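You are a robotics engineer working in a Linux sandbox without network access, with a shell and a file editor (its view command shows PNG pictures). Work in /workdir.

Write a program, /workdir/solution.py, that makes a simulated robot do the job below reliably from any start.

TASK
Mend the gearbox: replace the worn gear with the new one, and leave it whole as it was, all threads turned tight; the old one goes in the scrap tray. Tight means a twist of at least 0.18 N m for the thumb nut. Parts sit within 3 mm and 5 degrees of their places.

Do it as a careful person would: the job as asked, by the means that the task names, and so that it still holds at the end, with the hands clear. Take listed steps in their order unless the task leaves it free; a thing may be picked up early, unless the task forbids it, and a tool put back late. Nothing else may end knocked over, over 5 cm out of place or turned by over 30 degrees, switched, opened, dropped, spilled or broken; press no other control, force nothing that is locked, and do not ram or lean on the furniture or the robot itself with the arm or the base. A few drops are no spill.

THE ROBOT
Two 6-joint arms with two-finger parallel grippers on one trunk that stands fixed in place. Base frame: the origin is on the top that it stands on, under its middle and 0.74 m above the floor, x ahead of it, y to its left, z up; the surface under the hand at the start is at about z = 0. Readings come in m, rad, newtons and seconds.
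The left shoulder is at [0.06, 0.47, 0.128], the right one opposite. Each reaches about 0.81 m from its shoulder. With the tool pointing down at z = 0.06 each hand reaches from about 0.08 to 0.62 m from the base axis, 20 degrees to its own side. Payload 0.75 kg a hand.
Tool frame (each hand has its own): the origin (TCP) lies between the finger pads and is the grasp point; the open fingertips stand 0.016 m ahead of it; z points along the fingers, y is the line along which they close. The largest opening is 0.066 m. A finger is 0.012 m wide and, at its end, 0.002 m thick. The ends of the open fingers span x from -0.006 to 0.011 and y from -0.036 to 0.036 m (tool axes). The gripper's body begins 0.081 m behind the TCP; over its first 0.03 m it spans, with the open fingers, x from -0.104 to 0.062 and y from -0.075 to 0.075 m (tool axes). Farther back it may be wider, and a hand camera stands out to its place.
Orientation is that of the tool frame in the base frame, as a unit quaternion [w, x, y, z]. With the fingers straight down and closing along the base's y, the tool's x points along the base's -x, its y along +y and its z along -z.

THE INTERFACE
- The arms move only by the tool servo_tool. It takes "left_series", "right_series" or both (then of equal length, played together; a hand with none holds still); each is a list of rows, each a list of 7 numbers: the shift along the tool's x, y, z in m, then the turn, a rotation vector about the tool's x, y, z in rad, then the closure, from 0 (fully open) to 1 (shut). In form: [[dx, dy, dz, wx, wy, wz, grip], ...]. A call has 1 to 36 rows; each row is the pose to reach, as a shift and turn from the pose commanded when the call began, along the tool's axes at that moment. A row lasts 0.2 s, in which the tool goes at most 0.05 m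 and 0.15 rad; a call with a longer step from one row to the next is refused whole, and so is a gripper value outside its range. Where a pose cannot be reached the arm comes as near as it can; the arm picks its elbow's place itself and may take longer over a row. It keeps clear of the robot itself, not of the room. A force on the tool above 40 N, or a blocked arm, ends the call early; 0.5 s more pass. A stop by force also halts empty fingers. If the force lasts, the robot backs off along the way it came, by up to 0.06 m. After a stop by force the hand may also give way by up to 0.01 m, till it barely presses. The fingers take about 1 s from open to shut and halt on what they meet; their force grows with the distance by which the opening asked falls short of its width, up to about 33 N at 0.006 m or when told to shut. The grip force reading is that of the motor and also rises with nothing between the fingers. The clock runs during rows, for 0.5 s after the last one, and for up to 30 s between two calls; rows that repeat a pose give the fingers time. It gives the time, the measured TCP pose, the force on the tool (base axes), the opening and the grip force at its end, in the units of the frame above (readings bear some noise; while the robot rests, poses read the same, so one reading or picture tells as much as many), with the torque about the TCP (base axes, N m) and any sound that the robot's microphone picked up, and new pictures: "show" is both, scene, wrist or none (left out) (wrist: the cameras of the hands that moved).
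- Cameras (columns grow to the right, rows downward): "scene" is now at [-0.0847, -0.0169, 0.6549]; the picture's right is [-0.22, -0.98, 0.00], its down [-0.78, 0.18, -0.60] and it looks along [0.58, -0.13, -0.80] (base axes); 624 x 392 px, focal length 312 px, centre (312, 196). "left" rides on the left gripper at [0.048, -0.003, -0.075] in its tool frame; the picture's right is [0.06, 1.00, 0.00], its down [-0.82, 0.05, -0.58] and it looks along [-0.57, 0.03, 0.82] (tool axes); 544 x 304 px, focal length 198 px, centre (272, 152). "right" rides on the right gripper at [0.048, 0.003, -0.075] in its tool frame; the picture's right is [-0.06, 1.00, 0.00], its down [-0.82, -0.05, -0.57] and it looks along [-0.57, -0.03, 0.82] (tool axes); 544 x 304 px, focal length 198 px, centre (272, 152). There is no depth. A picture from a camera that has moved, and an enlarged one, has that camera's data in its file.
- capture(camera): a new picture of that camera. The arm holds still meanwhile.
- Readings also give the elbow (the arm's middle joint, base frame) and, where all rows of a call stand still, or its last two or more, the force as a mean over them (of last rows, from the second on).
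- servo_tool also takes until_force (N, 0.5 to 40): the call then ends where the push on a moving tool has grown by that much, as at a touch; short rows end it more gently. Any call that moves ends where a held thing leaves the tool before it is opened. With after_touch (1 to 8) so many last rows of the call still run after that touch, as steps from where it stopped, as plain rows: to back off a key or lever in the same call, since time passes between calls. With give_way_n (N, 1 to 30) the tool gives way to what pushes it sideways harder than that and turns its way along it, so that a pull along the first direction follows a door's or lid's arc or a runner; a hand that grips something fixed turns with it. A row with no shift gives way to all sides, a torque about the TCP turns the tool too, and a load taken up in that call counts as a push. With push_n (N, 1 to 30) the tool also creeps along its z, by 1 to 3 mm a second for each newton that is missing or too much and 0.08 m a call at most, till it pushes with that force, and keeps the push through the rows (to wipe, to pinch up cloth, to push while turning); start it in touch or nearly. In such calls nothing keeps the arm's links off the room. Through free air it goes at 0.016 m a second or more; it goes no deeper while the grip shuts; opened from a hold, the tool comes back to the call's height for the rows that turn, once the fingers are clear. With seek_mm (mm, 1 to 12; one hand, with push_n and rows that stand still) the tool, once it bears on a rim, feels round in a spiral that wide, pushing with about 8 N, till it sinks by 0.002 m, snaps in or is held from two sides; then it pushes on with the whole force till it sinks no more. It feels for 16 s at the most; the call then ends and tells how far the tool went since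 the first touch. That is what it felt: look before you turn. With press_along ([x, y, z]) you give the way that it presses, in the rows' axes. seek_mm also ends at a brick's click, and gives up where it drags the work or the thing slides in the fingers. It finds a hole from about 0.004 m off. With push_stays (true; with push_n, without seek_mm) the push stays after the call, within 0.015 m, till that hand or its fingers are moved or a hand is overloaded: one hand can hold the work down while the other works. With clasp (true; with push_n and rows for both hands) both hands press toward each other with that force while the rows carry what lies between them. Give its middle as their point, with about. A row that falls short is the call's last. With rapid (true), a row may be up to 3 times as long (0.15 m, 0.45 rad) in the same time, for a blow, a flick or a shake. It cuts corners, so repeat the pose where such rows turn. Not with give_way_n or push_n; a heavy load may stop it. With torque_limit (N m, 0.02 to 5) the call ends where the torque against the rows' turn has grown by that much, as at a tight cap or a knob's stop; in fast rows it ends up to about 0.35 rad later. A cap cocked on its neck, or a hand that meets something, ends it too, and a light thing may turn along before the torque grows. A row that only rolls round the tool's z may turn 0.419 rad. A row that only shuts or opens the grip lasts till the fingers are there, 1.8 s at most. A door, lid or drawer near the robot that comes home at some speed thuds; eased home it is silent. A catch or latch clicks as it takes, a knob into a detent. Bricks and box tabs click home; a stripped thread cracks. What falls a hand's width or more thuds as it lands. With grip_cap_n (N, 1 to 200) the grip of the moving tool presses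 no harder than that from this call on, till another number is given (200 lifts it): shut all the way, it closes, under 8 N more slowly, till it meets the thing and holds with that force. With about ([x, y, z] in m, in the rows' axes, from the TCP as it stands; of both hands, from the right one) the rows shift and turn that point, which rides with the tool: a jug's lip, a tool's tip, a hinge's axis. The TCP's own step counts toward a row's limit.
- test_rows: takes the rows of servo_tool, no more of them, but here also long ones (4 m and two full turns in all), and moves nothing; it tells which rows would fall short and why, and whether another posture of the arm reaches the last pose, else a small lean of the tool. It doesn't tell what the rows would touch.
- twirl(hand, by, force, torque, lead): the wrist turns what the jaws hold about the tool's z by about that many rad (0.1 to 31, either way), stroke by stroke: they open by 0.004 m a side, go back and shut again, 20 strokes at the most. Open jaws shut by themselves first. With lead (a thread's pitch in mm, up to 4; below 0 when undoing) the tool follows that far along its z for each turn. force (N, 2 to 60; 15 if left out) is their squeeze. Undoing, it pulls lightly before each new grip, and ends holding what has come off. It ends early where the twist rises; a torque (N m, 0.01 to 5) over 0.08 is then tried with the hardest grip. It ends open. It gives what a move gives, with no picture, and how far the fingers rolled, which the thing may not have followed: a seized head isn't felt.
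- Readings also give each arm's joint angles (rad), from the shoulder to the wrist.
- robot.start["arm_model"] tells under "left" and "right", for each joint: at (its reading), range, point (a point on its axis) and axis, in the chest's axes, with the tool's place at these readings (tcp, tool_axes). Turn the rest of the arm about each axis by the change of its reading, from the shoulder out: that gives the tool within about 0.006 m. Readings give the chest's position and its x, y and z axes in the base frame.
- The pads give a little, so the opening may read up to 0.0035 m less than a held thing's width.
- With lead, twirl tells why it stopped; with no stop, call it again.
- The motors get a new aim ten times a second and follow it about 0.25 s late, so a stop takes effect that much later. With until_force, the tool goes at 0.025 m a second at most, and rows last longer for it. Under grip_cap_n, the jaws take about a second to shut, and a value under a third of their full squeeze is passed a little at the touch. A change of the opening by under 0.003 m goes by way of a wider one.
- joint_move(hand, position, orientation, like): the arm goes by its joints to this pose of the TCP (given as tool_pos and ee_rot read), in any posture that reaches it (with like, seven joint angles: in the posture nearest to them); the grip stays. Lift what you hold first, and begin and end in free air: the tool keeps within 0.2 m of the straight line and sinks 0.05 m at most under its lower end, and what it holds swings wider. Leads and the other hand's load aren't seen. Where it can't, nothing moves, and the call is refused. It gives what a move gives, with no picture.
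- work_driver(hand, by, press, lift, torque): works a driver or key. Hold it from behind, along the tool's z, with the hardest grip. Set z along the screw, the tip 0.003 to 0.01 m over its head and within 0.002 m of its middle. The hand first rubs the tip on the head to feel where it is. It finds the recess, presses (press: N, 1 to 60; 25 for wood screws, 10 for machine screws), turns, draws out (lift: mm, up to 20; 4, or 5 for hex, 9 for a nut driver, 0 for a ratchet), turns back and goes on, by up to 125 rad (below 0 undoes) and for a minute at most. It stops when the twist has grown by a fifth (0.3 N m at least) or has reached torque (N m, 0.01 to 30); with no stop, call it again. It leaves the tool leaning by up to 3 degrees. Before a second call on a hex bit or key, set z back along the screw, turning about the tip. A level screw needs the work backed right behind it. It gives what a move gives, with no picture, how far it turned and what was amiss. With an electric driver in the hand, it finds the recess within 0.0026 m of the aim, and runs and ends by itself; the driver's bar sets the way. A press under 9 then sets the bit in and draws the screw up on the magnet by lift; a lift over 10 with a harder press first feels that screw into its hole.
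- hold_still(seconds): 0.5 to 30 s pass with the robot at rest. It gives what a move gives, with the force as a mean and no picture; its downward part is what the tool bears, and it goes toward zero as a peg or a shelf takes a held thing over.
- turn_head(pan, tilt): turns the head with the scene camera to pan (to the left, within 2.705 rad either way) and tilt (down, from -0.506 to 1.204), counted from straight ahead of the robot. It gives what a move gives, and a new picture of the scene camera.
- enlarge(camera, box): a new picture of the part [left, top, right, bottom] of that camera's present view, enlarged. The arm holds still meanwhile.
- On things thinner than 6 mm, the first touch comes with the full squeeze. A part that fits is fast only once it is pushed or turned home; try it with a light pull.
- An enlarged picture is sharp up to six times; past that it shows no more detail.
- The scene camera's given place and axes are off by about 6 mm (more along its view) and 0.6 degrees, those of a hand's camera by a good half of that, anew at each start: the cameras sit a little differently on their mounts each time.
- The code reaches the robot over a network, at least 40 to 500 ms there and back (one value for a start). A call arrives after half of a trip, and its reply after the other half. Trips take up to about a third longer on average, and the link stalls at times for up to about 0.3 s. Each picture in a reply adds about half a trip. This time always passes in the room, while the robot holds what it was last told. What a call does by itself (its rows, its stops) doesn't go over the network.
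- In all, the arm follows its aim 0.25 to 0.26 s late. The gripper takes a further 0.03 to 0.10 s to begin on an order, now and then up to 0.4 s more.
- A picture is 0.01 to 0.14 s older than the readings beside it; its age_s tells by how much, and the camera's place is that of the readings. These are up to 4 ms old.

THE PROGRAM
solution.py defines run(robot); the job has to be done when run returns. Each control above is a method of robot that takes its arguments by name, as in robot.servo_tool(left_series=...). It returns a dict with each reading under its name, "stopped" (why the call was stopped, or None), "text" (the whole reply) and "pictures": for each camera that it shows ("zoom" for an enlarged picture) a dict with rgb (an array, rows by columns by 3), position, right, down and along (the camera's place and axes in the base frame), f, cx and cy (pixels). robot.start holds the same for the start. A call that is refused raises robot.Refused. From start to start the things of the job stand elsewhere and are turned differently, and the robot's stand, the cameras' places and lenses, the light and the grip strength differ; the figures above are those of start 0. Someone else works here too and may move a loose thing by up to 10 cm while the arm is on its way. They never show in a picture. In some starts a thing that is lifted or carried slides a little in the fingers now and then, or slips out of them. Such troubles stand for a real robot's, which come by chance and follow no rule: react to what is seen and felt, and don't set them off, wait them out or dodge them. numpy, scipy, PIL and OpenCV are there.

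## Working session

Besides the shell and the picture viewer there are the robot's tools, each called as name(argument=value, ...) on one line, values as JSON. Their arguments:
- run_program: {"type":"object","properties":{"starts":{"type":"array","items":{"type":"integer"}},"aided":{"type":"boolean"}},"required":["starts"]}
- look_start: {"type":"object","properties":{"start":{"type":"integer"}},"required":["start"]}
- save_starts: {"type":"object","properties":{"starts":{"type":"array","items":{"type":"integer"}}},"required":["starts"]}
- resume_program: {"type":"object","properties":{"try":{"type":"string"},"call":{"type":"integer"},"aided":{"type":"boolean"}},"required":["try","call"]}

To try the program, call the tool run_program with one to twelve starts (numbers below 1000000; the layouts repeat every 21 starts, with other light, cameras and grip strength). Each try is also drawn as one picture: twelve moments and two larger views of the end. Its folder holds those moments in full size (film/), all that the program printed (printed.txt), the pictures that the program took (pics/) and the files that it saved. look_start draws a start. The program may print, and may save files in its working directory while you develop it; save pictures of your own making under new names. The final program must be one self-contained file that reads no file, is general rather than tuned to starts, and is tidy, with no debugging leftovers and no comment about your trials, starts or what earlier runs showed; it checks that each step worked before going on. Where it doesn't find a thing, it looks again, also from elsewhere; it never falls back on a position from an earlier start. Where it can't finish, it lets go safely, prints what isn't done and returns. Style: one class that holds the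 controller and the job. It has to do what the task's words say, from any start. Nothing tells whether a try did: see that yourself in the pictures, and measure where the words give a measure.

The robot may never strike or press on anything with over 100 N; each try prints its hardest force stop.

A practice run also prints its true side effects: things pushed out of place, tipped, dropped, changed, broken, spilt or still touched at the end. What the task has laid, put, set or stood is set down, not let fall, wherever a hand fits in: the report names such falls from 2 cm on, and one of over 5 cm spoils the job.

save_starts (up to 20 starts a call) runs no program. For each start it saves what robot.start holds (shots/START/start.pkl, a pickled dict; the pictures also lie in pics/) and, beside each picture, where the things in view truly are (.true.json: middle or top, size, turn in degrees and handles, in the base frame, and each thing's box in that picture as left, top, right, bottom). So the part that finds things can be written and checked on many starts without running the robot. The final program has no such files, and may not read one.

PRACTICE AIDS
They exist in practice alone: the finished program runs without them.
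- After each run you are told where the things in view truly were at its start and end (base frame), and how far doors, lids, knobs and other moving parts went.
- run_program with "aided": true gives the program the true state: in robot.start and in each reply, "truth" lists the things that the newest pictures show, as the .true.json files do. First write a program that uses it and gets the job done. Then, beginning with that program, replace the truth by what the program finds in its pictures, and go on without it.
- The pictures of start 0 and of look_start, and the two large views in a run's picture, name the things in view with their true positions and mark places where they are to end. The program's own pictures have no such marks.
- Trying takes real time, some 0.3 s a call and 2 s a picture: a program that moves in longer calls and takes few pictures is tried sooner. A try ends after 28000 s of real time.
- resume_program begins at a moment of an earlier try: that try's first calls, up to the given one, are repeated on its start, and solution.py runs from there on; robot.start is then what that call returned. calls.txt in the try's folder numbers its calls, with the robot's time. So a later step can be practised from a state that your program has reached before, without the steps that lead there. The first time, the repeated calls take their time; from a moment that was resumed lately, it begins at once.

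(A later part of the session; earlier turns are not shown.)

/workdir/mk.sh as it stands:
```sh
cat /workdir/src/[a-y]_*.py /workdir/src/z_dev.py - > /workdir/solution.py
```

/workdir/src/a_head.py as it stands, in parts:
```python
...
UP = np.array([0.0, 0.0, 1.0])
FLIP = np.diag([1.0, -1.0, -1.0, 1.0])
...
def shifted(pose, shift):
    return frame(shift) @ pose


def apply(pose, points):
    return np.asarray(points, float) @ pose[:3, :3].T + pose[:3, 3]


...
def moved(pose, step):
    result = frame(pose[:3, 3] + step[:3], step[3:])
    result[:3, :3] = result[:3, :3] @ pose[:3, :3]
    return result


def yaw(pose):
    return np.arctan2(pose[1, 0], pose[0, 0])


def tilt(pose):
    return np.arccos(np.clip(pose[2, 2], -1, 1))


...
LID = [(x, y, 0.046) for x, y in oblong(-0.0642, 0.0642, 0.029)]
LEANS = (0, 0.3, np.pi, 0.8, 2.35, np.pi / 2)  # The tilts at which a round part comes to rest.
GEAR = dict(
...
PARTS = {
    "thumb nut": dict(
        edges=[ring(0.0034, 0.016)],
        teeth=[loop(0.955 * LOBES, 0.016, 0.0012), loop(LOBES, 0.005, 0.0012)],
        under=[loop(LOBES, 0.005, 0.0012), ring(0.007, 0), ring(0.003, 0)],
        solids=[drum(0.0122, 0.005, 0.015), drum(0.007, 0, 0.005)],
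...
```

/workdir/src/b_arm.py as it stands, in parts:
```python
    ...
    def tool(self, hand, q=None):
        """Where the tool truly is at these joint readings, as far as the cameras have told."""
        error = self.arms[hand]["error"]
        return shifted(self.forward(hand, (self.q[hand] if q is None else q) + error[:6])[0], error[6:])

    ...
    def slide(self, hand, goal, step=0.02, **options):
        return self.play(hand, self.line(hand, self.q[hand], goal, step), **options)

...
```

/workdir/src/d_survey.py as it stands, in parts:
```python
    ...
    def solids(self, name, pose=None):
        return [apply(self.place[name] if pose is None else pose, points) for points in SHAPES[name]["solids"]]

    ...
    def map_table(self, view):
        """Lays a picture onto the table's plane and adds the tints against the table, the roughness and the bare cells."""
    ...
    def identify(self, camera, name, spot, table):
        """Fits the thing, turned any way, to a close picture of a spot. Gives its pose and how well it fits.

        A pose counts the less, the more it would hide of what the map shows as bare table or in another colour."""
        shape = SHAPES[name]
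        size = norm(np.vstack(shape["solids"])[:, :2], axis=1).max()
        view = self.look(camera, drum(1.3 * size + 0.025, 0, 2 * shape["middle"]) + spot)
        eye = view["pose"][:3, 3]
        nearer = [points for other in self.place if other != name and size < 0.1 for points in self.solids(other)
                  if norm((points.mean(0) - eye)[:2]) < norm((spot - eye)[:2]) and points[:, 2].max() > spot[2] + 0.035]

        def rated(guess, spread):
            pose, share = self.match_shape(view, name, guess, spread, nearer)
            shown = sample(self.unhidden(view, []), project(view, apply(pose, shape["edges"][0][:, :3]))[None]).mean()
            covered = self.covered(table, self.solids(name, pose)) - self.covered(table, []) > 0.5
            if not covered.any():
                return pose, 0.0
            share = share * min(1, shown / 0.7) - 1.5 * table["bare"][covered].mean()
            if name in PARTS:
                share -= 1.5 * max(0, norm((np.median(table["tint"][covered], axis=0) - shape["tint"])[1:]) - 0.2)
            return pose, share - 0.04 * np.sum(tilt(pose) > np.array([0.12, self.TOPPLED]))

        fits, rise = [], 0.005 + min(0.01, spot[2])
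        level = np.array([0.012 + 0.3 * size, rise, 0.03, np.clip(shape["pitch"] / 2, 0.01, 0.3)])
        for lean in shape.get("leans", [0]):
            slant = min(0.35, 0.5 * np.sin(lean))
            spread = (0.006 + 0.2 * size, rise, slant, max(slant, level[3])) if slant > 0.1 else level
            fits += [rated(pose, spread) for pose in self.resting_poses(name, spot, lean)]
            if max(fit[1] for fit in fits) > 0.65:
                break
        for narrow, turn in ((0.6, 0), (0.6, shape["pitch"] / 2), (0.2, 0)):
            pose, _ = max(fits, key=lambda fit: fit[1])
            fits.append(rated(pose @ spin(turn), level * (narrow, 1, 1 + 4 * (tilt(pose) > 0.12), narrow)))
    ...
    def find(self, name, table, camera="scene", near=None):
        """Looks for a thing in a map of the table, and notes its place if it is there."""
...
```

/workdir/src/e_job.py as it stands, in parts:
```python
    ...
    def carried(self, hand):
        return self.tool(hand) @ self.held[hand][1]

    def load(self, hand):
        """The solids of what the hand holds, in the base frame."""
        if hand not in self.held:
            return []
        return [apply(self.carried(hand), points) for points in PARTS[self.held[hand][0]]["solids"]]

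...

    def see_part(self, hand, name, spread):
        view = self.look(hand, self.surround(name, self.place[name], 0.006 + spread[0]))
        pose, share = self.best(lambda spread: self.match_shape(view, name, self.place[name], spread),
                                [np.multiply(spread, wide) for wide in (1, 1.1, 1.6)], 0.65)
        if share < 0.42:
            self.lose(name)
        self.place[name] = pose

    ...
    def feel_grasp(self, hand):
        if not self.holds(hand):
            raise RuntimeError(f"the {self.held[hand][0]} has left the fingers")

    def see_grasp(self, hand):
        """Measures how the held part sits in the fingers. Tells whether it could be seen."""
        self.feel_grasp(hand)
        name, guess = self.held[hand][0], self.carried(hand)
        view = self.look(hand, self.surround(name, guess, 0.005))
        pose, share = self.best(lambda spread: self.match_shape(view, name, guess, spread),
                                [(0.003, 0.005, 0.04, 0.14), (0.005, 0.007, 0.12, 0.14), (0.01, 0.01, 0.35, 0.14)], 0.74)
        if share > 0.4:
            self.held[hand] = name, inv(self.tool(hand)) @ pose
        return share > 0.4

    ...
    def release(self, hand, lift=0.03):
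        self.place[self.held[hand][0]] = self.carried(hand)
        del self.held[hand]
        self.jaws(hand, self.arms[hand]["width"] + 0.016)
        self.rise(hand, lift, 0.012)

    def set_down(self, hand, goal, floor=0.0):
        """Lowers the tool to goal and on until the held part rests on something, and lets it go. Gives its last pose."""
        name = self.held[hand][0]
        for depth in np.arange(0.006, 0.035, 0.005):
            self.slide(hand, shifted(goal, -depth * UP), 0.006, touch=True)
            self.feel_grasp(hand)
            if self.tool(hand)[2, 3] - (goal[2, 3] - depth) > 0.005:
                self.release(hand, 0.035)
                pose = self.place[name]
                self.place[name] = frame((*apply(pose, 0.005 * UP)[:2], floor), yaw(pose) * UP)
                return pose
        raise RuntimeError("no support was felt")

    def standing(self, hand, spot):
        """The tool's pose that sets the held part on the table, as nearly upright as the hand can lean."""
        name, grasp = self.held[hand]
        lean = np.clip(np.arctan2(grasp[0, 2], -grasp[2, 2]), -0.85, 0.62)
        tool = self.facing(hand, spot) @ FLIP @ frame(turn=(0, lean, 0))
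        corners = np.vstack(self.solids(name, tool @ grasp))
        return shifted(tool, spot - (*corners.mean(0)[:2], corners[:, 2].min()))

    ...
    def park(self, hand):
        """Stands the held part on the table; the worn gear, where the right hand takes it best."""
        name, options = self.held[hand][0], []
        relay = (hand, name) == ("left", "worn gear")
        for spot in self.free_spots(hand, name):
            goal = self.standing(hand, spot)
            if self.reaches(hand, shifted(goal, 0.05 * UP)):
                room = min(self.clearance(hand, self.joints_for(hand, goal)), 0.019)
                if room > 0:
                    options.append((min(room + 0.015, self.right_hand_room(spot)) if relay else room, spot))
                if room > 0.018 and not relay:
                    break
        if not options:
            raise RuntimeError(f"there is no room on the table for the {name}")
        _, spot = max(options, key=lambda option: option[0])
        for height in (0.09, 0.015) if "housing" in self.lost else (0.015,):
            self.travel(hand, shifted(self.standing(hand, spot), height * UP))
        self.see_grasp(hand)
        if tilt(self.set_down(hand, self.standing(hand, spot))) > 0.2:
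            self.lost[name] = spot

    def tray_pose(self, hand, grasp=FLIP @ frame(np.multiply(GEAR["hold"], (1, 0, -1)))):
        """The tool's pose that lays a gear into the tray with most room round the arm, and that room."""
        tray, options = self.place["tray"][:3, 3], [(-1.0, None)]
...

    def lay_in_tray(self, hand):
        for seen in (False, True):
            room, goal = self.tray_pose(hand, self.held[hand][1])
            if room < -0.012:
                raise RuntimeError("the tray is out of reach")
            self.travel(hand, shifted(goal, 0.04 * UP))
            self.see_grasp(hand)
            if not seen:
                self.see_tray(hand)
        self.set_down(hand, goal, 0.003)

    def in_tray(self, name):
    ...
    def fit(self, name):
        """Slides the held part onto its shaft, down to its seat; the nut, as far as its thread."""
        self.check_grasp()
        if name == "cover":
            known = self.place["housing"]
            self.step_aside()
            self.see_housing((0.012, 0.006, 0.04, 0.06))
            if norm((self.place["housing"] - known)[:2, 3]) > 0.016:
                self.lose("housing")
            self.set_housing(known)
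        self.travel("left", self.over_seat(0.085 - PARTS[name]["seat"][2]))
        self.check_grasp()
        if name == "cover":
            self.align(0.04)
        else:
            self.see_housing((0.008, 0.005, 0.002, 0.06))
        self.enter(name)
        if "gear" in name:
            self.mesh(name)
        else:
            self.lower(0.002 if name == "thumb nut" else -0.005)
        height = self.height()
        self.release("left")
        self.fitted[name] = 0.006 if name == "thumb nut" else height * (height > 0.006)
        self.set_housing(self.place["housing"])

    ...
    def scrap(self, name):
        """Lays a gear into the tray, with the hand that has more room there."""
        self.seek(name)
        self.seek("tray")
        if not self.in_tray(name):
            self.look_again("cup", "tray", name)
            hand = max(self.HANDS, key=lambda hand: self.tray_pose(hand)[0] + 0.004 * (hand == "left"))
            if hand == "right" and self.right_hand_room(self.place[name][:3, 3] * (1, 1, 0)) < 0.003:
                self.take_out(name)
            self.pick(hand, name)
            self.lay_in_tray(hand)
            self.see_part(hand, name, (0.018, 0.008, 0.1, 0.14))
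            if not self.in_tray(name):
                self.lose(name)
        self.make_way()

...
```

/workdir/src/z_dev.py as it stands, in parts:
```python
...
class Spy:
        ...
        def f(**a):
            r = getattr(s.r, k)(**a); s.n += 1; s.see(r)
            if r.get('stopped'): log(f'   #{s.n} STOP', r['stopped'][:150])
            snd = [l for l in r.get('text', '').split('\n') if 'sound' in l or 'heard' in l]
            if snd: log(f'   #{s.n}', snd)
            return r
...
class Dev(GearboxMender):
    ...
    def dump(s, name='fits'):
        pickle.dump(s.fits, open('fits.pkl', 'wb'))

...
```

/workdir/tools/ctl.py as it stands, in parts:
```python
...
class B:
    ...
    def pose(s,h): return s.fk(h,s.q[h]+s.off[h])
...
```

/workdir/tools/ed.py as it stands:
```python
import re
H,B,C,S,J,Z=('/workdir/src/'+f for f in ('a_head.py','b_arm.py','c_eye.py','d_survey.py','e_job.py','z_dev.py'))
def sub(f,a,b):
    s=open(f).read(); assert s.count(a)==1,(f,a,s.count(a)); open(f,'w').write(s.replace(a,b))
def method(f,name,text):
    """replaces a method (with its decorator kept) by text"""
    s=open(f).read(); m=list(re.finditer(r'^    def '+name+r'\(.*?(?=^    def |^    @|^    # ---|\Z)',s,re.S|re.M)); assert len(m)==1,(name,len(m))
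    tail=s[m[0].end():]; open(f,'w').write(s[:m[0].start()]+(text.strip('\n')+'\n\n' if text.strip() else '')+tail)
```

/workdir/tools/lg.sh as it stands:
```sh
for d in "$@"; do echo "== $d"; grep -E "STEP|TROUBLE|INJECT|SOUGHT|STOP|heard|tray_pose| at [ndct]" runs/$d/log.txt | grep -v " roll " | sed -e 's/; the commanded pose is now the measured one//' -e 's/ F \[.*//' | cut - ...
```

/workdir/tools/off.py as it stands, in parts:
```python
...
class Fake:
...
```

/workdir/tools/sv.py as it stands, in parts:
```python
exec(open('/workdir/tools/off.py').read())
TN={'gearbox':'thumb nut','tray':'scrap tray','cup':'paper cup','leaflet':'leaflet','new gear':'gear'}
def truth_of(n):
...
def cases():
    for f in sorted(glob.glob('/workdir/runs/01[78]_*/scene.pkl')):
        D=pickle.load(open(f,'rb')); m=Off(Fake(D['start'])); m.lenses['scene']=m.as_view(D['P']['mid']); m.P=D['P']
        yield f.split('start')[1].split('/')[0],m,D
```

View /tmp/m.png

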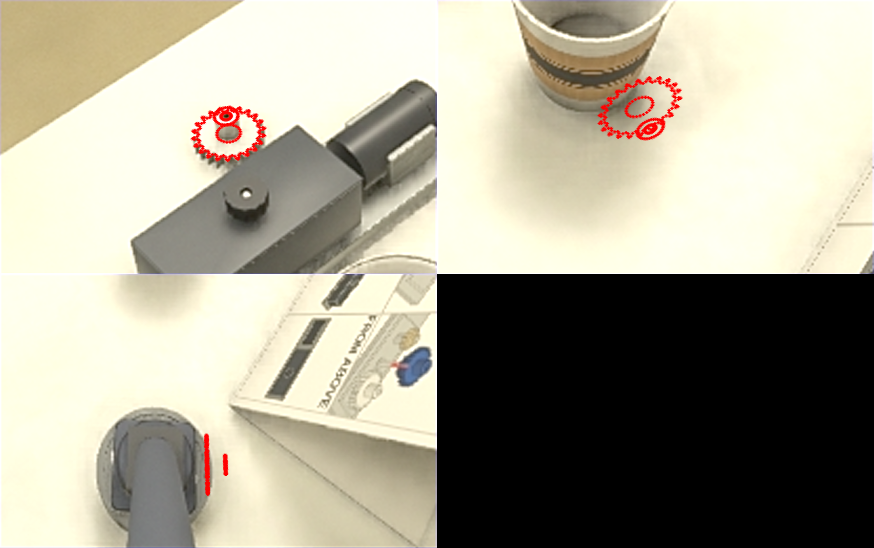

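```bash
cd /workdir; python3 - <<'E'
exec(open('tools/ed.py').read())
sub(H,"LEANS = (0, 0.3, np.pi, 0.8, 2.35, np.pi / 2)  # The tilts at which a round part comes to rest.","LEANS = (0, 0.3, np.pi, 2.35, 0.8)  # The tilts at which a round part comes to rest; the last three after a fall.")
sub(S,'''        for lean in shape.get("leans", [0]):''','''        for lean in shape.get("leans", [0])[:None if name in self.lost else 2]:''')
sub(S,'''            if name in PARTS:
                share -= 1.5''','''            if name in PARTS:
                share *= min(1, abs(pose[:3, 2] @ (eye - spot)) / norm(eye - spot) / 0.45)
                share -= 1.5''')
sub(S,'''        A pose counts the less, the more it would hide of what the map shows as bare table or in another colour."""''','''        A pose counts less if it is seen edge on, or hides what the map shows as bare table or in another colour."""''')
E
cat > /tmp/t1.py <<'E'
exec(open('/workdir/tools/sv.py').read())
Fake.Refused=KeyError
for i,(n,m,D) in enumerate(cases()):
    if i%2!=int(sys.argv[1]): continue
    m.tries=[]; t=time.time()
    T={t['name']:t for t in D['start'].get('truth',[]) if 'centre' in t}
    table=m.map_table(m.lenses['scene']); out=[]
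    for name in ("leaflet", "gearbox", "tray", "block", "cup", "new gear"):
        k=len(m.tries); ok=m.find(name,table); tt=T.get(TN.get(name))
        err=(m.place[name][:2,3]-tt['centre'][:2])*1e3 if ok and tt else None
        out.append(f"{name[:5]} {'ok' if ok else 'NO'} {max([x[0] for x in m.tries[k:]]+[0]):.2f} {err.round() if err is not None else ''}")
    print(n,round(time.time()-t),' | '.join(out),'gear' in m.P,flush=True)
E
export OMP_NUM_THREADS=1 OPENBLAS_NUM_THREADS=1; (timeout 560 python3 /tmp/t1.py 0 > /tmp/o0 & timeout 560 python3 /tmp/t1.py 1 > /tmp/o1; wait); cat /tmp/o0 /tmp/o1
```

```text
22 34 leafl ok 0.58 [4. 1.] | gearb ok 0.73 [-9. -2.] | tray ok 0.83 [-9.  9.] | block ok 0.94  | cup ok 0.74 [-1.  0.] | new g NO 0.24  False
27 55 leafl ok 0.79 [0. 1.] | gearb ok 0.57 [ 2. -1.] | tray ok 0.57 [1. 4.] | block ok 0.79  | cup ok 0.70 [0. 2.] | new g ok 0.48 [-2.  1.] False
26 34 leafl ok 0.68 [20. -4.] | gearb ok 0.80 [24. -3.] | tray ok 0.83 [24. -5.] | block ok 0.86  | cup ok 0.65 [21. -4.] | new g ok 0.91 [18. -1.] True
34 31 leafl ok 0.70 [-5. -2.] | gearb ok 0.80 [ 2. -4.] | tray ok 0.64 [-9. -3.] | block ok 0.97  | cup ok 0.73 [-5. -3.] | new g ok 0.86 [-8. -5.] True
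36 35 leafl ok 0.82 [ 5. 10.] | gearb ok 0.82 [ 7. 12.] | tray ok 0.79 [ 2. 12.] | block ok 0.86  | cup ok 0.66 [ 0. 11.] | new g ok 0.72 [ 1. 12.] True
60 30 leafl ok 0.74 [-1. -7.] | gearb ok 0.71 [ 2. -9.] | tray ok 0.64 [-8. -8.] | block ok 0.95  | cup ok 0.67 [-1. -8.] | new g ok 0.86 [ -3. -10.] True
23 68 leafl ok 0.62 [ -2. -40.] | gearb ok 0.41 [  12. -100.] | tray ok 0.70 [-14.  -8.] | block ok 0.78  | cup NO 0.00  | new g NO 0.37  False
39 57 leafl ok 0.83 [11. -9.] | gearb ok 0.69 [ -3. -12.] | tray ok 0.72 [ 4. -6.] | block ok 0.97  | cup ok 0.70 [ 8. -8.] | new g NO 0.37  False
30 30 leafl ok 0.65 [-3. -3.] | gearb ok 0.80 [ 1. -3.] | tray ok 0.67 [-2. -4.] | block ok 0.92  | cup ok 0.68 [-3. -3.] | new g ok 0.85 [-7. -2.] True
35 29 leafl ok 0.62 [-9. -6.] | gearb ok 0.84 [-2. -8.] | tray ok 0.80 [-9. -9.] | block ok 0.97  | cup ok 0.63 [-6. -8.] | new g ok 0.87 [-7. -6.] True
38 33 leafl ok 0.81 [-6. -6.] | gearb ok 0.83 [ 1. -6.] | tray ok 0.89 [-4. -8.] | block ok 0.77  | cup ok 0.41 [-11.  -5.] | new g ok 0.84 [-3. -9.] True
```

```bash
cd /workdir; python3 - <<'E'
exec(open('tools/ed.py').read())
method(J,'set_down','''
    def set_down(self, hand, goal):
        """Lowers the tool to goal and on until the held part rests on something, and lets it go."""
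        for depth in np.arange(0.006, 0.035, 0.005):
            self.slide(hand, shifted(goal, -depth * UP), 0.006, touch=True)
            self.feel_grasp(hand)
            if self.tool(hand)[2, 3] - (goal[2, 3] - depth) > 0.005:
                return self.release(hand, 0.035)
        raise RuntimeError("no support was felt")

    def rest(self, name, lean=0.0, floor=0.0):
        """Notes that a part that was let go has come to rest at this tilt."""
        pose, middle = self.place[name], PARTS[name]["middle"] * UP
        way = np.cross(UP, pose[:3, 2])
        level = moved(pose, np.r_[0, 0, 0, way / (norm(way) + 1e-9) * (lean - tilt(pose))])
        lowest = np.vstack(self.solids(name, level))[:, 2].min()
        self.place[name] = shifted(level, (*(apply(pose, middle) - apply(level, middle))[:2], floor - lowest))

    def on_rim(self, name):
        return abs(tilt(self.place[name]) - np.pi / 2) < 0.3
''')
sub(J,'''        if tilt(self.set_down(hand, self.standing(hand, spot))) > 0.2:
            self.lost[name] = spot
''','''        self.set_down(hand, self.standing(hand, spot))
        if tilt(self.place[name]) > 0.2 and not self.on_rim(name):
            self.lost[name] = spot
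        self.rest(name, np.pi / 2 * self.on_rim(name))
''')
sub(J,'''        self.set_down(hand, goal, 0.003)
''','''        self.set_down(hand, goal)
        self.rest(name, floor=0.003)
''')
sub(J,'''    def lay_in_tray(self, hand):
''','''    def lay_in_tray(self, hand, name):
''')
sub(J,"self.lay_in_tray(hand)","self.lay_in_tray(hand, name)")
sub(J,'''    def see_part(self, hand, name, spread):
''','''    def see_part(self, hand, name, spread):
        """Measures a loose part. One that has been stood on its rim shows too little, and stays as it was noted."""
        if self.on_rim(name):
            return
''')
sub(J,'''        """Measures how the held part sits in the fingers. Tells whether it could be seen."""
        self.feel_grasp(hand)
        name, guess = self.held[hand][0], self.carried(hand)
''','''        """Measures how the held part sits in the fingers. Tells whether it could be seen."""
        self.feel_grasp(hand)
        name, guess = self.held[hand][0], self.carried(hand)
        if tilt(FLIP @ self.held[hand][1]) > 1.0:
            return False
''')
E
sh mk.sh <<'E'


def run(robot):
    s = Dev(robot)
    try: s.run()
    finally: s.dump()
E
python3 -c "import solution"
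```

```text
(no output)
```

run_program(starts=[14,17,18,1], aided=true)

```text
start 14: the program ran to its end; ended at 578 s after 369 calls; force stops 0; side effects: none; picture: runs/028_start14/film.png
truly, at the start (base frame, m): gear middle [0.126, 0.098, 0.013], turned -102.0 degrees; gear cover middle [0.354, 0.085, 0.035], turned 135.0 degrees; thumb nut middle [0.354, 0.085, 0.066], turned 135.0 degrees; scrap tray top [0.573, -0.088, 0.004], turned 161.0 degrees; paper cup middle [0.244, -0.004, 0.056], turned 120.0 degrees; drive housing middle [0.383, 0.055, 0.036], turned 135.0 degrees; leaflet middle [0.173, -0.253, 0.133], turned 156.0 degrees; scrap tray middle [0.573, -0.088, 0.014], turned 161.0 degrees
truly, at the end (base frame, m): brass pinion middle [0.378, 0.061, 0.039], turned 135.0 degrees; gear cover middle [0.353, 0.085, 0.035], turned 135.0 degrees; thumb nut middle [0.354, 0.085, 0.066], turned 70.0 degrees; worn gear middle [0.57, -0.084, 0.017], turned 50.0 degrees; scrap tray top [0.576, -0.086, 0.004], turned 161.0 degrees; leaflet middle [0.173, -0.253, 0.133], turned 156.0 degrees; drive housing middle [0.383, 0.056, 0.036], turned 135.0 degrees
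The gearbox is mended and tight, and the worn gear lies in the scrap tray.

start 17: the program ran to its end; ended at 709 s after 384 calls; force stops 0; side effects: none; picture: runs/028_start17/film.png
truly, at the start (base frame, m): gear middle [0.267, 0.212, 0.02], turned -47.0 degrees; gear cover middle [0.389, 0.049, 0.035], turned 135.0 degrees; thumb nut middle [0.389, 0.049, 0.066], turned 135.0 degrees; scrap tray top [0.549, -0.146, 0.004], turned 120.0 degrees; paper cup middle [0.279, -0.039, 0.056], turned 120.0 degrees; drive housing middle [0.418, 0.02, 0.036], turned 135.0 degrees; leaflet middle [0.184, -0.22, 0.133], turned 136.0 degrees; scrap tray middle [0.549, -0.146, 0.014], turned 120.0 degrees
truly, at the end (base frame, m): brass pinion middle [0.413, 0.025, 0.039], turned 135.0 degrees; blue double gear middle [0.389, 0.05, 0.036], turned 135.0 degrees; gear cover middle [0.389, 0.05, 0.035], turned 135.0 degrees; thumb nut middle [0.389, 0.05, 0.066], turned 75.0 degrees; worn gear middle [0.552, -0.142, 0.017], turned 57.0 degrees; scrap tray top [0.551, -0.144, 0.004], turned 120.0 degrees; leaflet middle [0.184, -0.22, 0.133], turned 136.0 degrees
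The gearbox is mended and tight, and the worn gear lies in the scrap tray.

start 18: the program ran to its end; ended at 597 s after 381 calls; force stops 0; side effects: none; picture: runs/028_start18/film.png
truly, at the start (base frame, m): gear middle [0.45, 0.109, 0.013], turned 11.0 degrees; gear cover middle [0.354, 0.085, 0.035], turned 135.0 degrees; thumb nut middle [0.354, 0.085, 0.066], turned 135.0 degrees; scrap tray top [0.498, -0.127, 0.004], turned 167.0 degrees; paper cup middle [0.244, -0.004, 0.056], turned 120.0 degrees; leaflet middle [0.183, -0.268, 0.133], turned 146.0 degrees; drive housing middle [0.383, 0.056, 0.036], turned 135.0 degrees; scrap tray middle [0.498, -0.127, 0.014], turned 167.0 degrees
truly, at the end (base frame, m): brass pinion middle [0.378, 0.061, 0.039], turned 135.0 degrees; gear middle [0.33, 0.109, 0.031], turned 4.0 degrees; gear cover middle [0.354, 0.085, 0.035], turned 135.0 degrees; thumb nut middle [0.354, 0.085, 0.066], turned 69.0 degrees; worn gear middle [0.5, -0.123, 0.017], turned 48.0 degrees; scrap tray top [0.498, -0.127, 0.004], turned 167.0 degrees; leaflet middle [0.183, -0.268, 0.133], turned 146.0 degrees; drive housing middle [0.383, 0.056, 0.036], turned 135.0 degrees
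The gearbox is mended and tight, and the worn gear lies in the scrap tray.

start 1: the program ran to its end; ended at 700 s after 456 calls; force stops 0; side effects: none; picture: runs/028_start1/film.png
truly, at the start (base frame, m): gear middle [0.449, 0.08, 0.013], turned -31.0 degrees; gear cover middle [0.389, -0.021, 0.035], turned 135.0 degrees; thumb nut middle [0.389, -0.021, 0.066], turned 135.0 degrees; scrap tray top [0.545, -0.232, 0.004], turned 124.0 degrees; paper cup middle [0.279, -0.11, 0.056], turned 120.0 degrees; leaflet middle [0.227, -0.349, 0.133], turned 134.0 degrees; drive housing middle [0.418, -0.051, 0.036], turned 135.0 degrees; scrap tray middle [0.545, -0.232, 0.014], turned 124.0 degrees
truly, at the end (base frame, m): brass pinion middle [0.409, -0.037, 0.039], turned 134.0 degrees; gear middle [0.362, 0.012, 0.031], turned -28.0 degrees; gear cover middle [0.386, -0.013, 0.035], turned 134.0 degrees; thumb nut middle [0.386, -0.013, 0.066], turned 60.0 degrees; worn gear middle [0.553, -0.222, 0.017], turned 44.0 degrees; scrap tray top [0.546, -0.233, 0.004], turned 125.0 degrees; leaflet middle [0.227, -0.349, 0.133], turned 134.0 degrees; scrap tray middle [0.546, -0.233, 0.014], turned 125.0 degrees; paper cup middle [0.279, -0.11, 0.056], turned 120.0 degrees
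Trying again, as the cover does not sit in its place.
The gearbox is mended and tight, and the worn gear lies in the scrap tray.
```

```bash
cd /workdir; for d in 028_start14 028_start17 028_start18 028_start1; do echo "== $d"; grep -E "TROUBLE|STOP|heard| at [ndct]|seen|SOUGHT" runs/$d/log.txt | grep -v " roll " | sed -e 's/; the commanded pose is now the measured one//' -e 's/ F \[.*//' | cut -c1-110; done
```

```text
== 028_start14
#18 t51    seen thumb nut [0.39 0.01 0.12] [ -0.03   0.02 -13.64]
#32 t68    seen thumb nut [-0.22 -0.09  0.45] [  0.08  -0.01 -13.72]
#53 t107    seen thumb nut [0.27 0.03 3.33] [0.02 0.09 2.58]
#76 t153    seen thumb nut [ 0.2  -0.27  5.98] [-0.01 -0.02  2.6 ]
#80 t158    seen thumb nut [-0.02 -0.14  5.82] [ 0.04 -0.05 -0.14]
#97 t179    seen cover [0.03 0.   0.01] [ 0.01 -0.03  0.01]
#116 t205    seen double gear [ 0.44 -0.05 -0.93] [-0.08 -0.51  0.05]
#132 t228    seen worn gear [ 0.07 -0.02  0.2 ] [ 0.01 -0.02  8.15]
#169 t284    at new gear [ 0.75 -0.04 22.73] [  0.45  -1.26 -81.56]
#170 t286    at new gear [ 0.89 -0.11  1.7 ] [  0.35  -1.26 -81.62]
#175 t290    seen new gear [ 0.09 -0.   -0.11] [-0.12 -0.11 -0.05]
#193 t316    at double gear [ 0.35 -0.65 45.68] [ 0.18 -2.34  0.33]
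#194 t319    at double gear [1.18 0.12 0.45] [ 0.2  -2.51  0.1 ]
#199 t324    seen double gear [ 0.39  0.05 -1.43] [ 0.   -0.48  0.46]
#230 t361    at cover [0.98 0.04 6.77] [-0.08 -1.13 -0.15]
#231 t362    at cover [ 0.3   0.3  -0.62] [-0.23 -1.67  0.3 ]
#236 t367    seen cover [-0.07  0.04 -0.02] [ 0.05 -0.01  0.  ]
#261 t394    at thumb nut [ 0.22 -0.16  7.99] [ 0.12 -0.85 -0.06]
#262 t395    at thumb nut [-0.15  0.09  5.78] [ 0.21 -1.08  0.04]
#267 t400    seen thumb nut [-0.25 -0.23  5.88] [ 0.05 -0.08 -0.3 ]
#270 t403    seen thumb nut [0.29 0.04 6.1 ] [ 0.05  0.01 -0.02]
#301 t455    seen thumb nut [-0.08 -0.2   3.51] [ 0.05  0.01 -3.21]
#317 t492    seen thumb nut [-0.13 -0.24  0.61] [-0.03 -0.14 -1.07]
   #322 STOP stopped in row 13 (left hand): the torque grew by the amount asked
#325 t504    seen thumb nut [-0.13 -0.24 -0.04] [ -0.06  -0.04 -12.35]
#337 t516    seen thumb nut [ 0.21 -0.1   0.62] [ -0.06  -0.03 -10.1 ]
== 028_start17
#18 t62    seen thumb nut [0.27 0.1  0.39] [  0.04   0.17 -14.55]
#31 t83    seen thumb nut [-0.14 -0.02  0.76] [ -0.13   0.28 -14.76]
#51 t124    seen thumb nut [0.25 0.22 3.17] [0.02 0.1  5.86]
#74 t176    seen thumb nut [0.22 0.02 6.61] [-0.08  0.07  5.08]
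#78 t182    seen thumb nut [ 0.14 -0.24  6.99] [-0.   -0.05 -0.37]
#98 t211    seen cover [ 1.74 -0.19  0.99] [-0.02  0.66  0.3 ]
#115 t240    seen double gear [ 0.3   0.04 -0.84] [-0.04 -0.22  0.23]
#131 t267    seen worn gear [ 0.04 -0.04  0.36] [-0.04  0.08  8.29]
#168 t336    at new gear [ 0.52 -0.39 22.62] [   1.11   -0.68 -130.22]
#169 t338    at new gear [-0.11 -0.23  0.62] [   0.78   -0.26 -129.89]
#174 t344    seen new gear [ 0.42 -0.09  1.7 ] [-0.07 -0.04  1.13]
#195 t374    at double gear [ 1.38 -0.16 42.84] [ 0.09 -1.63 -0.03]
#196 t377    at double gear [ 1.24 -0.32 -0.48] [ 0.01 -1.68 -0.08]
#201 t383    seen double gear [ 0.52 -0.02 -0.69] [ 0.03 -0.25 -0.03]
#236 t437    at cover [ 0.58  0.23 10.11] [-0.3  -0.78  0.04]
#237 t439    at cover [-1.07 -0.13 -0.39] [-0.33 -1.28  0.47]
#242 t445    seen cover [-0.76 -0.   -0.01] [0.01 0.29 0.01]
#268 t483    at thumb nut [-0.36 -0.53  6.42] [ 0.03 -1.03 -0.38]
#269 t485    at thumb nut [-0.5  -0.63  6.21] [ 0.12 -1.12 -0.62]
#274 t490    seen thumb nut [0.33 0.16 6.92] [-0.08  0.05 -0.76]
#277 t494    seen thumb nut [0.13 0.05 7.46] [-0.02 -0.01  0.29]
#307 t552    seen thumb nut [-0.24  0.05  3.53] [-0.05  0.1   0.06]
#326 t598    seen thumb nut [-0.01  0.05  1.11] [ 0.02  0.23 -0.83]
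   #330 STOP stopped in row 13 (left hand): the torque grew by the amount asked
#333 t612    seen thumb nut [-0.02  0.    0.2 ] [ -0.1    0.1  -13.26]
#346 t628    seen thumb nut [0.1  0.05 0.57] [ -0.18   0.17 -10.9 ]
== 028_start18
#18 t51    seen thumb nut [-0.2   0.01 -0.08] [ 0.09 -0.   14.06]
#31 t68    seen thumb nut [-0.17 -0.05  0.59] [  0.03   0.09 -11.99]
#51 t106    seen thumb nut [0.24 0.01 3.26] [0.07 0.14 3.63]
#77 t155    seen thumb nut [0.12 0.05 6.04] [0.11 0.03 2.76]
#81 t160    seen thumb nut [-0.27  0.13  5.67] [ 0.03  0.06 -0.53]
#101 t183    seen cover [0.66 0.   0.13] [ 0.01  0.36 -0.05]
#123 t213    seen double gear [ 0.57  0.02 -0.83] [-0.07 -0.43  0.12]
#141 t238    seen worn gear [ 0.34 -0.    0.67] [-0.05 -0.11  8.22]
#174 t290    at new gear [ 1.43 -0.7  23.23] [   1.27   -0.95 -146.99]
#175 t292    at new gear [ 1.35 -0.33 -0.08] [   1.15   -0.76 -147.13]
#180 t297    seen new gear [-0.   -0.18  0.41] [-0.14  0.02  0.79]
#204 t327    at double gear [ 0.68  0.43 43.3 ] [ 0.64 -2.69 -0.15]
#205 t330    at double gear [1.15 0.93 0.  ] [ 0.55 -2.73 -0.43]
#210 t334    seen double gear [ 0.23  0.33 -1.07] [ 0.   -0.32 -0.25]
#244 t373    at cover [-0.23 -0.41  7.26] [-0.4  -0.7  -0.19]
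#245 t375    at cover [-1.11 -0.13 -0.94] [-0.38 -1.06  0.31]
#250 t380    seen cover [0.44 0.05 0.14] [0.07 0.15 0.01]
#270 t404    at thumb nut [0.05 0.21 5.78] [-0.05 -1.37 -0.08]
#271 t405    at thumb nut [0.05 0.22 5.78] [-0.04 -1.37 -0.22]
#276 t410    seen thumb nut [ 0.26 -0.08  5.87] [-0.02  0.08  0.19]
#279 t413    seen thumb nut [0.69 0.71 5.69] [-0.14  0.05 -1.31]
#305 t460    seen thumb nut [0.03 0.15 3.2 ] [-0.01 -0.   -2.16]
#322 t500    seen thumb nut [-0.05  0.08  0.37] [ 0.02  0.03 -0.61]
   #334 STOP stopped in row 13 (left hand): the torque grew by the amount asked
#337 t519    seen thumb nut [0.04 0.05 0.11] [-0.15  0.02 -8.89]
#349 t530    seen thumb nut [0.11 0.16 0.07] [ 0.08 -0.   12.73]
== 028_start1
#34 t70    seen thumb nut [0.61 0.16 0.89] [ 0.04  0.18 13.18]
#50 t90    seen thumb nut [-0.13  0.08  0.87] [  0.1    0.11 -11.94]
#67 t125    seen thumb nut [0.59 0.04 3.68] [0.1  0.16 6.01]
#93 t176    seen thumb nut [ 0.26 -0.05  6.74] [0.04 0.08 2.66]
#97 t181    seen thumb nut [ 0.48 -0.29  6.52] [ 0.02  0.14 -0.12]
#117 t208    seen cover [ 0.21 -0.03  0.06] [-0.04 -0.18  0.01]
#136 t236    seen double gear [ 0.61  0.01 -1.32] [-0.11 -0.22  0.07]
#158 t268    seen worn gear [0.17 0.06 0.16] [-0.13 -0.07 -7.85]
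#194 t326    at new gear [-0.3   0.1  32.54] [   0.17   -0.13 -131.18]
#195 t328    at new gear [-1.96  0.37 32.87] [  -0.18    0.1  -131.43]
#202 t334    at new gear [-2.11 -0.3  33.61] [   1.19   -0.4  -130.31]
#203 t336    at new gear [-4.31 -0.48 33.56] [   0.98   -0.14 -130.68]
#210 t342    at new gear [ 0.2   0.14 30.36] [   1.96    0.14 -129.94]
#211 t343    at new gear [-0.27  0.21 24.09] [   2.41    0.07 -129.76]
#212 t346    at new gear [-0.36  0.01  0.42] [   1.94    0.09 -129.89]
#217 t350    seen new gear [ 0.58 -0.02  1.73] [-0.1  -0.07  2.46]
#243 t380    at double gear [ 0.81 -0.17 47.71] [-0.03 -1.16  0.01]
#244 t384    at double gear [ 0.27 -0.12  2.88] [ 0.03 -0.64 -0.15]
#249 t389    seen double gear [ 0.52  0.1  -0.63] [ 0.04 -0.34 -0.29]
#282 t435    at cover [-0.48  0.16  6.23] [ 0.1  -0.7   0.38]
#283 t436    at cover [-1.56 -0.47 -1.16] [ 0.04 -1.1   0.4 ]
#288 t442    seen cover [ 2.78  0.   -0.12] [ 0.01 -0.28  0.04]
#288 t442 TROUBLE RuntimeError('the cover does not sit in its place')
#290 t444    seen cover [1.65 0.21 0.85] [ 0.    0.8  -0.23]
#322 t480    at thumb nut [ 0.35 -0.4   8.67] [-0.27 -0.68 -0.18]
#323 t481    at thumb nut [ 0.1  -0.38  6.76] [-0.34 -0.82 -0.54]
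#328 t486    seen thumb nut [ 0.48 -0.3   6.19] [-0.01  0.26 -0.45]
#331 t489    seen thumb nut [ 0.73 -0.29  6.49] [-0.02  0.24 -0.02]
#363 t544    seen thumb nut [0.13 0.04 3.85] [ 0.01  0.02 -1.46]
#380 t583    seen thumb nut [-0.16  0.26  0.88] [ 0.24  0.12 -1.58]
   #388 STOP stopped in row 14 (left hand): the torque grew by the amount asked
#391 t599    seen thumb nut [0.14 0.16 0.39] [0.07 0.11 6.49]
#405 t613    seen thumb nut [0.34 0.05 0.57] [  0.02   0.24 -10.85]
```

View /workdir/runs/028_start1/film.png

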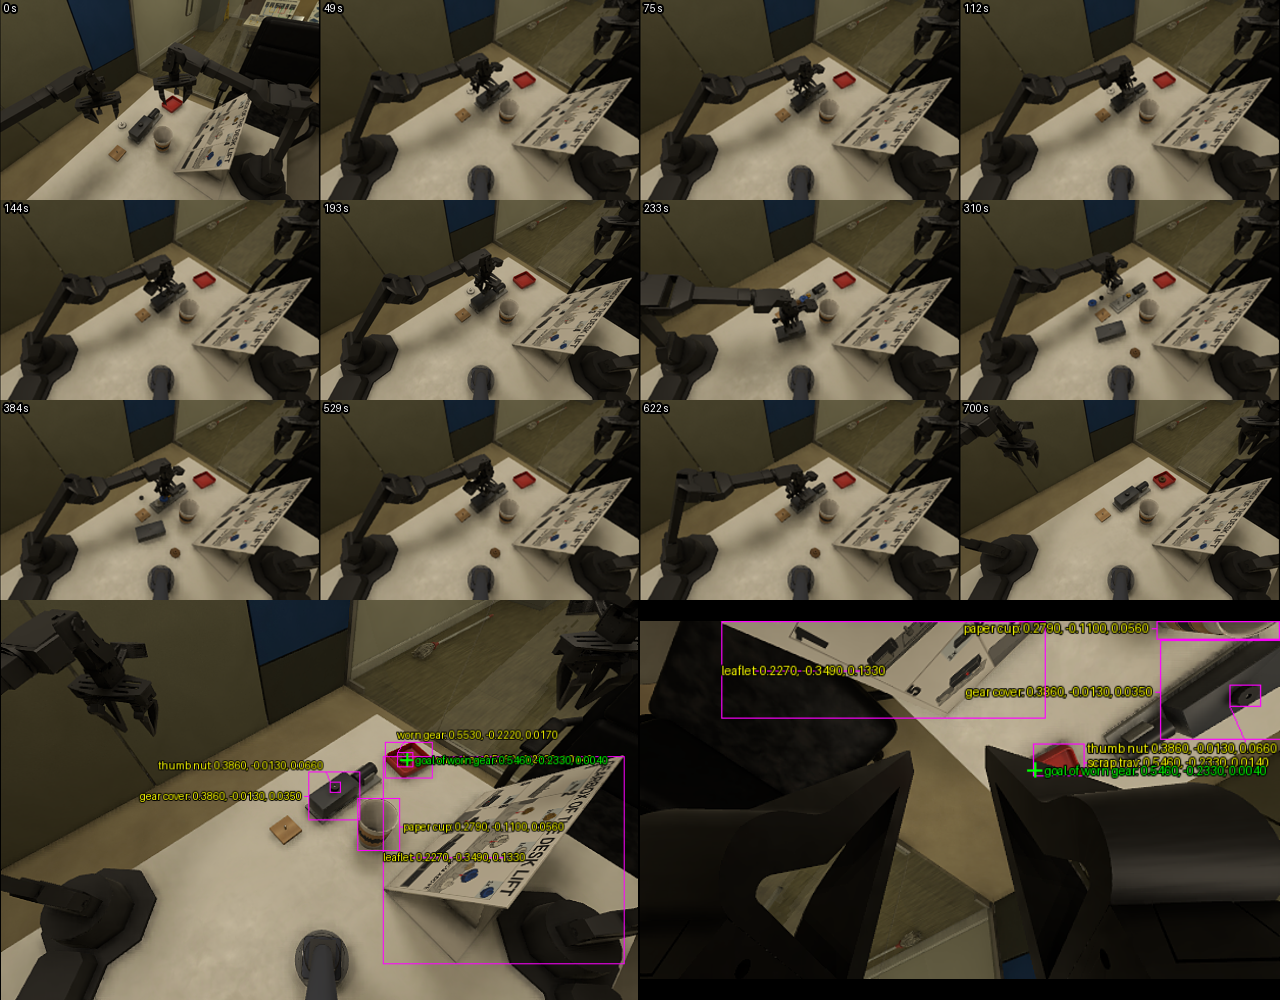

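```bash
cd /workdir; python3 - <<'E'
exec(open('tools/ed.py').read())
sub(J,'''        if name == "cover":
            return pose[2, 3] < 0.003 and norm(pose[:2, 3]) < 0.0026 and abs(yaw(pose)) < 0.06
        return pose[2, 3] < (0.008 if name == "thumb nut" else 0.003)
''','''        return pose[2, 3] < (0.0085 if name == "thumb nut" else 0.003) and (name != "cover" or abs(yaw(pose)) < 0.06)
''')
E
cp -r src /tmp/src_v2
python3 - <<'E'
import pickle,glob
for n in sorted(map(int,[f.split('/')[-2] for f in glob.glob('/workdir/shots/*/start.pkl')])):
    import json
    T=json.load(open(glob.glob(f'/workdir/shots/{n}/pics/*scene.true.json')[0]))['things']
    d={t['name']:t for t in T if 'centre' in t}
    print(n,{k[:6]:d[k]['centre'][:2] for k in ('leaflet','thumb nut','gear','scrap tray') if k in d})
E
cat > tools/inj1.txt <<'E'


def run(robot):
    s = Dev(robot)
    L = s.robot.truth['leaflet']['centre']; key = (round(L[0] * 1e3), round(L[1] * 1e3)); O = (0, 0, 0)
    s.inject = {
        (202, -226): {('take_out', 'thumb nut'): (0, .2, O), ('take_out', 'cover'): (0, .12, O), ('take_out', 'double gear'): (0, .2, O), ('take_out', 'worn gear'): (0, .15, O), ('scrap', 'worn gear'): (1, .5, O)},
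        (173, -253): {('put_in', 'new gear'): (0, .9, O), ('put_in', 'double gear'): (0, .85, O), ('put_in', 'cover'): (1, .8, O), ('put_in', 'thumb nut'): (0, .92, O)},
        (184, -220): {('take_out', 'thumb nut'): (0, .8, (0, -.8, 0)), ('take_out', 'double gear'): (0, .8, (0, -.8, 0)), ('take_out', 'worn gear'): (0, .7, (0, -.8, 0))},
        (183, -268): {('take_out', 'thumb nut'): (0, .45, O), ('take_out', 'cover'): (0, .3, O), ('take_out', 'double gear'): (0, .35, O), ('put_in', 'new gear'): (0, .7, O), ('scrap', 'worn gear'): (0, .7, O)},
    }[key]
    try: s.run()
    finally: s.dump()
E
sh mk.sh < tools/inj1.txt; python3 -c "import solution"
```

```text
0 {'leafle': [0.202, -0.226], 'thumb ': [0.389, 0.049], 'gear': [0.204, 0.034], 'scrap ': [0.541, -0.136]}
1 {'leafle': [0.227, -0.349], 'thumb ': [0.389, -0.021], 'gear': [0.449, 0.08], 'scrap ': [0.545, -0.232]}
2 {'leafle': [0.261, -0.163], 'thumb ': [0.389, -0.021], 'gear': [0.242, 0.105], 'scrap ': [0.507, -0.256]}
3 {'leafle': [0.243, -0.265], 'thumb ': [0.389, 0.049], 'gear': [0.406, 0.164], 'scrap ': [0.592, -0.139]}
5 {'leafle': [0.171, -0.228], 'thumb ': [0.389, 0.049], 'gear': [0.26, 0.136], 'scrap ': [0.634, -0.072]}
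6 {'leafle': [0.219, -0.305], 'thumb ': [0.389, -0.021], 'gear': [0.338, 0.106], 'scrap ': [0.522, -0.251]}
8 {'leafle': [0.126, -0.269], 'thumb ': [0.318, 0.049], 'gear': [0.14, 0.229], 'scrap ': [0.489, -0.131]}
9 {'leafle': [0.147, -0.242], 'thumb ': [0.389, -0.021], 'gear': [0.455, 0.046], 'scrap ': [0.529, -0.252]}
10 {'leafle': [0.18, -0.236], 'thumb ': [0.389, 0.049], 'gear': [0.147, 0.124], 'scrap ': [0.518, -0.162]}
11 {'leafle': [0.142, -0.259], 'thumb ': [0.354, 0.014], 'gear': [0.215, 0.233], 'scrap ': [0.494, -0.195]}
12 {'leafle': [0.243, -0.26], 'thumb ': [0.389, 0.049], 'gear': [0.25, 0.139], 'scrap ': [0.583, -0.138]}
13 {'leafle': [0.132, -0.245], 'thumb ': [0.354, 0.014], 'gear': [0.488, 0.042], 'scrap ': [0.54, -0.19]}
14 {'leafle': [0.173, -0.253], 'thumb ': [0.354, 0.085], 'gear': [0.126, 0.098], 'scrap ': [0.573, -0.088]}
15 {'leafle': [0.17, -0.239], 'thumb ': [0.354, 0.085], 'gear': [0.245, 0.156], 'scrap ': [0.523, -0.142]}
17 {'leafle': [0.184, -0.22], 'thumb ': [0.389, 0.049], 'gear': [0.267, 0.212], 'scrap ': [0.549, -0.146]}
18 {'leafle': [0.183, -0.268], 'thumb ': [0.354, 0.085], 'gear': [0.45, 0.109], 'scrap ': [0.498, -0.127]}
19 {'leafle': [0.172, -0.26], 'thumb ': [0.354, 0.085], 'gear': [0.175, 0.121], 'scrap ': [0.584, -0.018]}
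```

run_program(starts=[21,56,59,81], aided=true)

```text
start 21: the simulator could not run this start; take another

start 56: the program crashed; ended at 0 s after 0 calls; force stops 0; side effects: none; picture: runs/029_start56/film.png
truly, at the start (base frame, m): gear middle [0.126, 0.098, 0.013], turned -102.0 degrees; gear cover middle [0.354, 0.085, 0.035], turned 135.0 degrees; thumb nut middle [0.354, 0.085, 0.066], turned 135.0 degrees; scrap tray top [0.573, -0.088, 0.004], turned 161.0 degrees; paper cup middle [0.244, -0.004, 0.056], turned 120.0 degrees; drive housing middle [0.383, 0.055, 0.036], turned 135.0 degrees; leaflet middle [0.175, -0.253, 0.133], turned 156.0 degrees; scrap tray middle [0.573, -0.088, 0.014], turned 161.0 degrees
truly, at the end (base frame, m): gear middle [0.126, 0.098, 0.013], turned -102.0 degrees; gear cover middle [0.354, 0.085, 0.035], turned 135.0 degrees; thumb nut middle [0.354, 0.085, 0.066], turned 135.0 degrees; scrap tray top [0.573, -0.088, 0.004], turned 161.0 degrees; paper cup middle [0.244, -0.004, 0.056], turned 120.0 degrees; drive housing middle [0.383, 0.055, 0.036], turned 135.0 degrees; leaflet middle [0.175, -0.253, 0.133], turned 156.0 degrees; scrap tray middle [0.573, -0.088, 0.014], turned 161.0 degrees
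Traceback (most recent call last):
  File "solution.py", line 1708, in run
    s.inject = {
               ~
KeyError: (175, -253)

start 59: the program ran to its end; ended at 1422 s after 178 calls; force stops 0; side effects: none; picture: runs/029_start59/film.png
truly, at the start (base frame, m): gear middle [0.267, 0.212, 0.02], turned -47.0 degrees; gear cover middle [0.389, 0.049, 0.035], turned 135.0 degrees; thumb nut middle [0.389, 0.049, 0.066], turned 135.0 degrees; scrap tray top [0.549, -0.146, 0.004], turned 120.0 degrees; paper cup middle [0.279, -0.039, 0.056], turned 120.0 degrees; leaflet middle [0.184, -0.22, 0.133], turned 136.0 degrees; drive housing middle [0.418, 0.02, 0.036], turned 135.0 degrees; scrap tray middle [0.549, -0.146, 0.014], turned 120.0 degrees
truly, at the end (base frame, m): gear middle [0.267, 0.212, 0.02], turned -47.0 degrees; gear cover middle [0.389, 0.049, 0.035], turned 135.0 degrees; thumb nut middle [0.517, 0.084, 0.008], turned -15.0 degrees; scrap tray top [0.549, -0.146, 0.004], turned 120.0 degrees; leaflet middle [0.184, -0.22, 0.133], turned 136.0 degrees
Trying again, as injected drop.
Trying again, as the thumb nut is not where it was.
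Trying again, as the thumb nut is not where it was.
Trying again, as the thumb nut is out of reach.
Trying again, as the thumb nut is out of reach.
Trying again, as the thumb nut is out of reach.
Trying again, as the thumb nut is out of reach.
Trying again, as the thumb nut is out of reach.
Stopped, as the thumb nut is out of reach. Not done: taking out the thumb nut, taking out the cover, taking out the double gear, taking out the worn gear, putting in the new gear, putting in the double gear, putting in the cover, putting in the thumb nut, tightening the thumb nut, putting the gearbox back, scrapping the worn gear.

start 81: the program ran to its end; ended at 536 s after 311 calls; force stops 7, the hardest at 44 N; side effects: none; picture: runs/029_start81/film.png
truly, at the start (base frame, m): gear middle [0.45, 0.109, 0.013], turned 11.0 degrees; gear cover middle [0.354, 0.085, 0.035], turned 135.0 degrees; thumb nut middle [0.354, 0.085, 0.066], turned 135.0 degrees; scrap tray top [0.498, -0.127, 0.004], turned 167.0 degrees; paper cup middle [0.244, -0.004, 0.056], turned 120.0 degrees; drive housing middle [0.383, 0.055, 0.036], turned 135.0 degrees; scrap tray middle [0.498, -0.127, 0.014], turned 167.0 degrees; leaflet middle [0.183, -0.268, 0.133], turned 145.0 degrees
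truly, at the end (base frame, m): brass pinion middle [0.378, 0.062, 0.039], turned 130.0 degrees; gear middle [0.45, 0.109, 0.013], turned 11.0 degrees; blue double gear middle [0.354, 0.086, 0.036], turned 136.0 degrees; gear cover middle [0.19, 0.085, 0.023], turned 134.0 degrees; thumb nut middle [0.326, 0.273, 0.008], turned 156.0 degrees; worn gear middle [0.331, 0.111, 0.031], turned 132.0 degrees; scrap tray top [0.498, -0.127, 0.004], turned 167.0 degrees; leaflet middle [0.183, -0.268, 0.133], turned 145.0 degrees; drive housing middle [0.383, 0.057, 0.036], turned 135.0 degrees
Trying again, as injected drop.
Trying again, as injected drop.
Trying again, as the cover is not where it was.
Trying again, as the cover is not where it was.
Trying again, as the cover is not where it was.
Trying again, as the cover is not where it was.
Trying again, as the cover is not where it was.
Trying again, as the cover is not where it was.
Trying again, as the cover is not where it was.
Stopped, as the cover is not where it was. Not done: taking out the cover, taking out the double gear, taking out the worn gear, putting in the new gear, putting in the double gear, putting in the cover, putting in the thumb nut, tightening the thumb nut, putting the gearbox back, scrapping the worn gear.
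```

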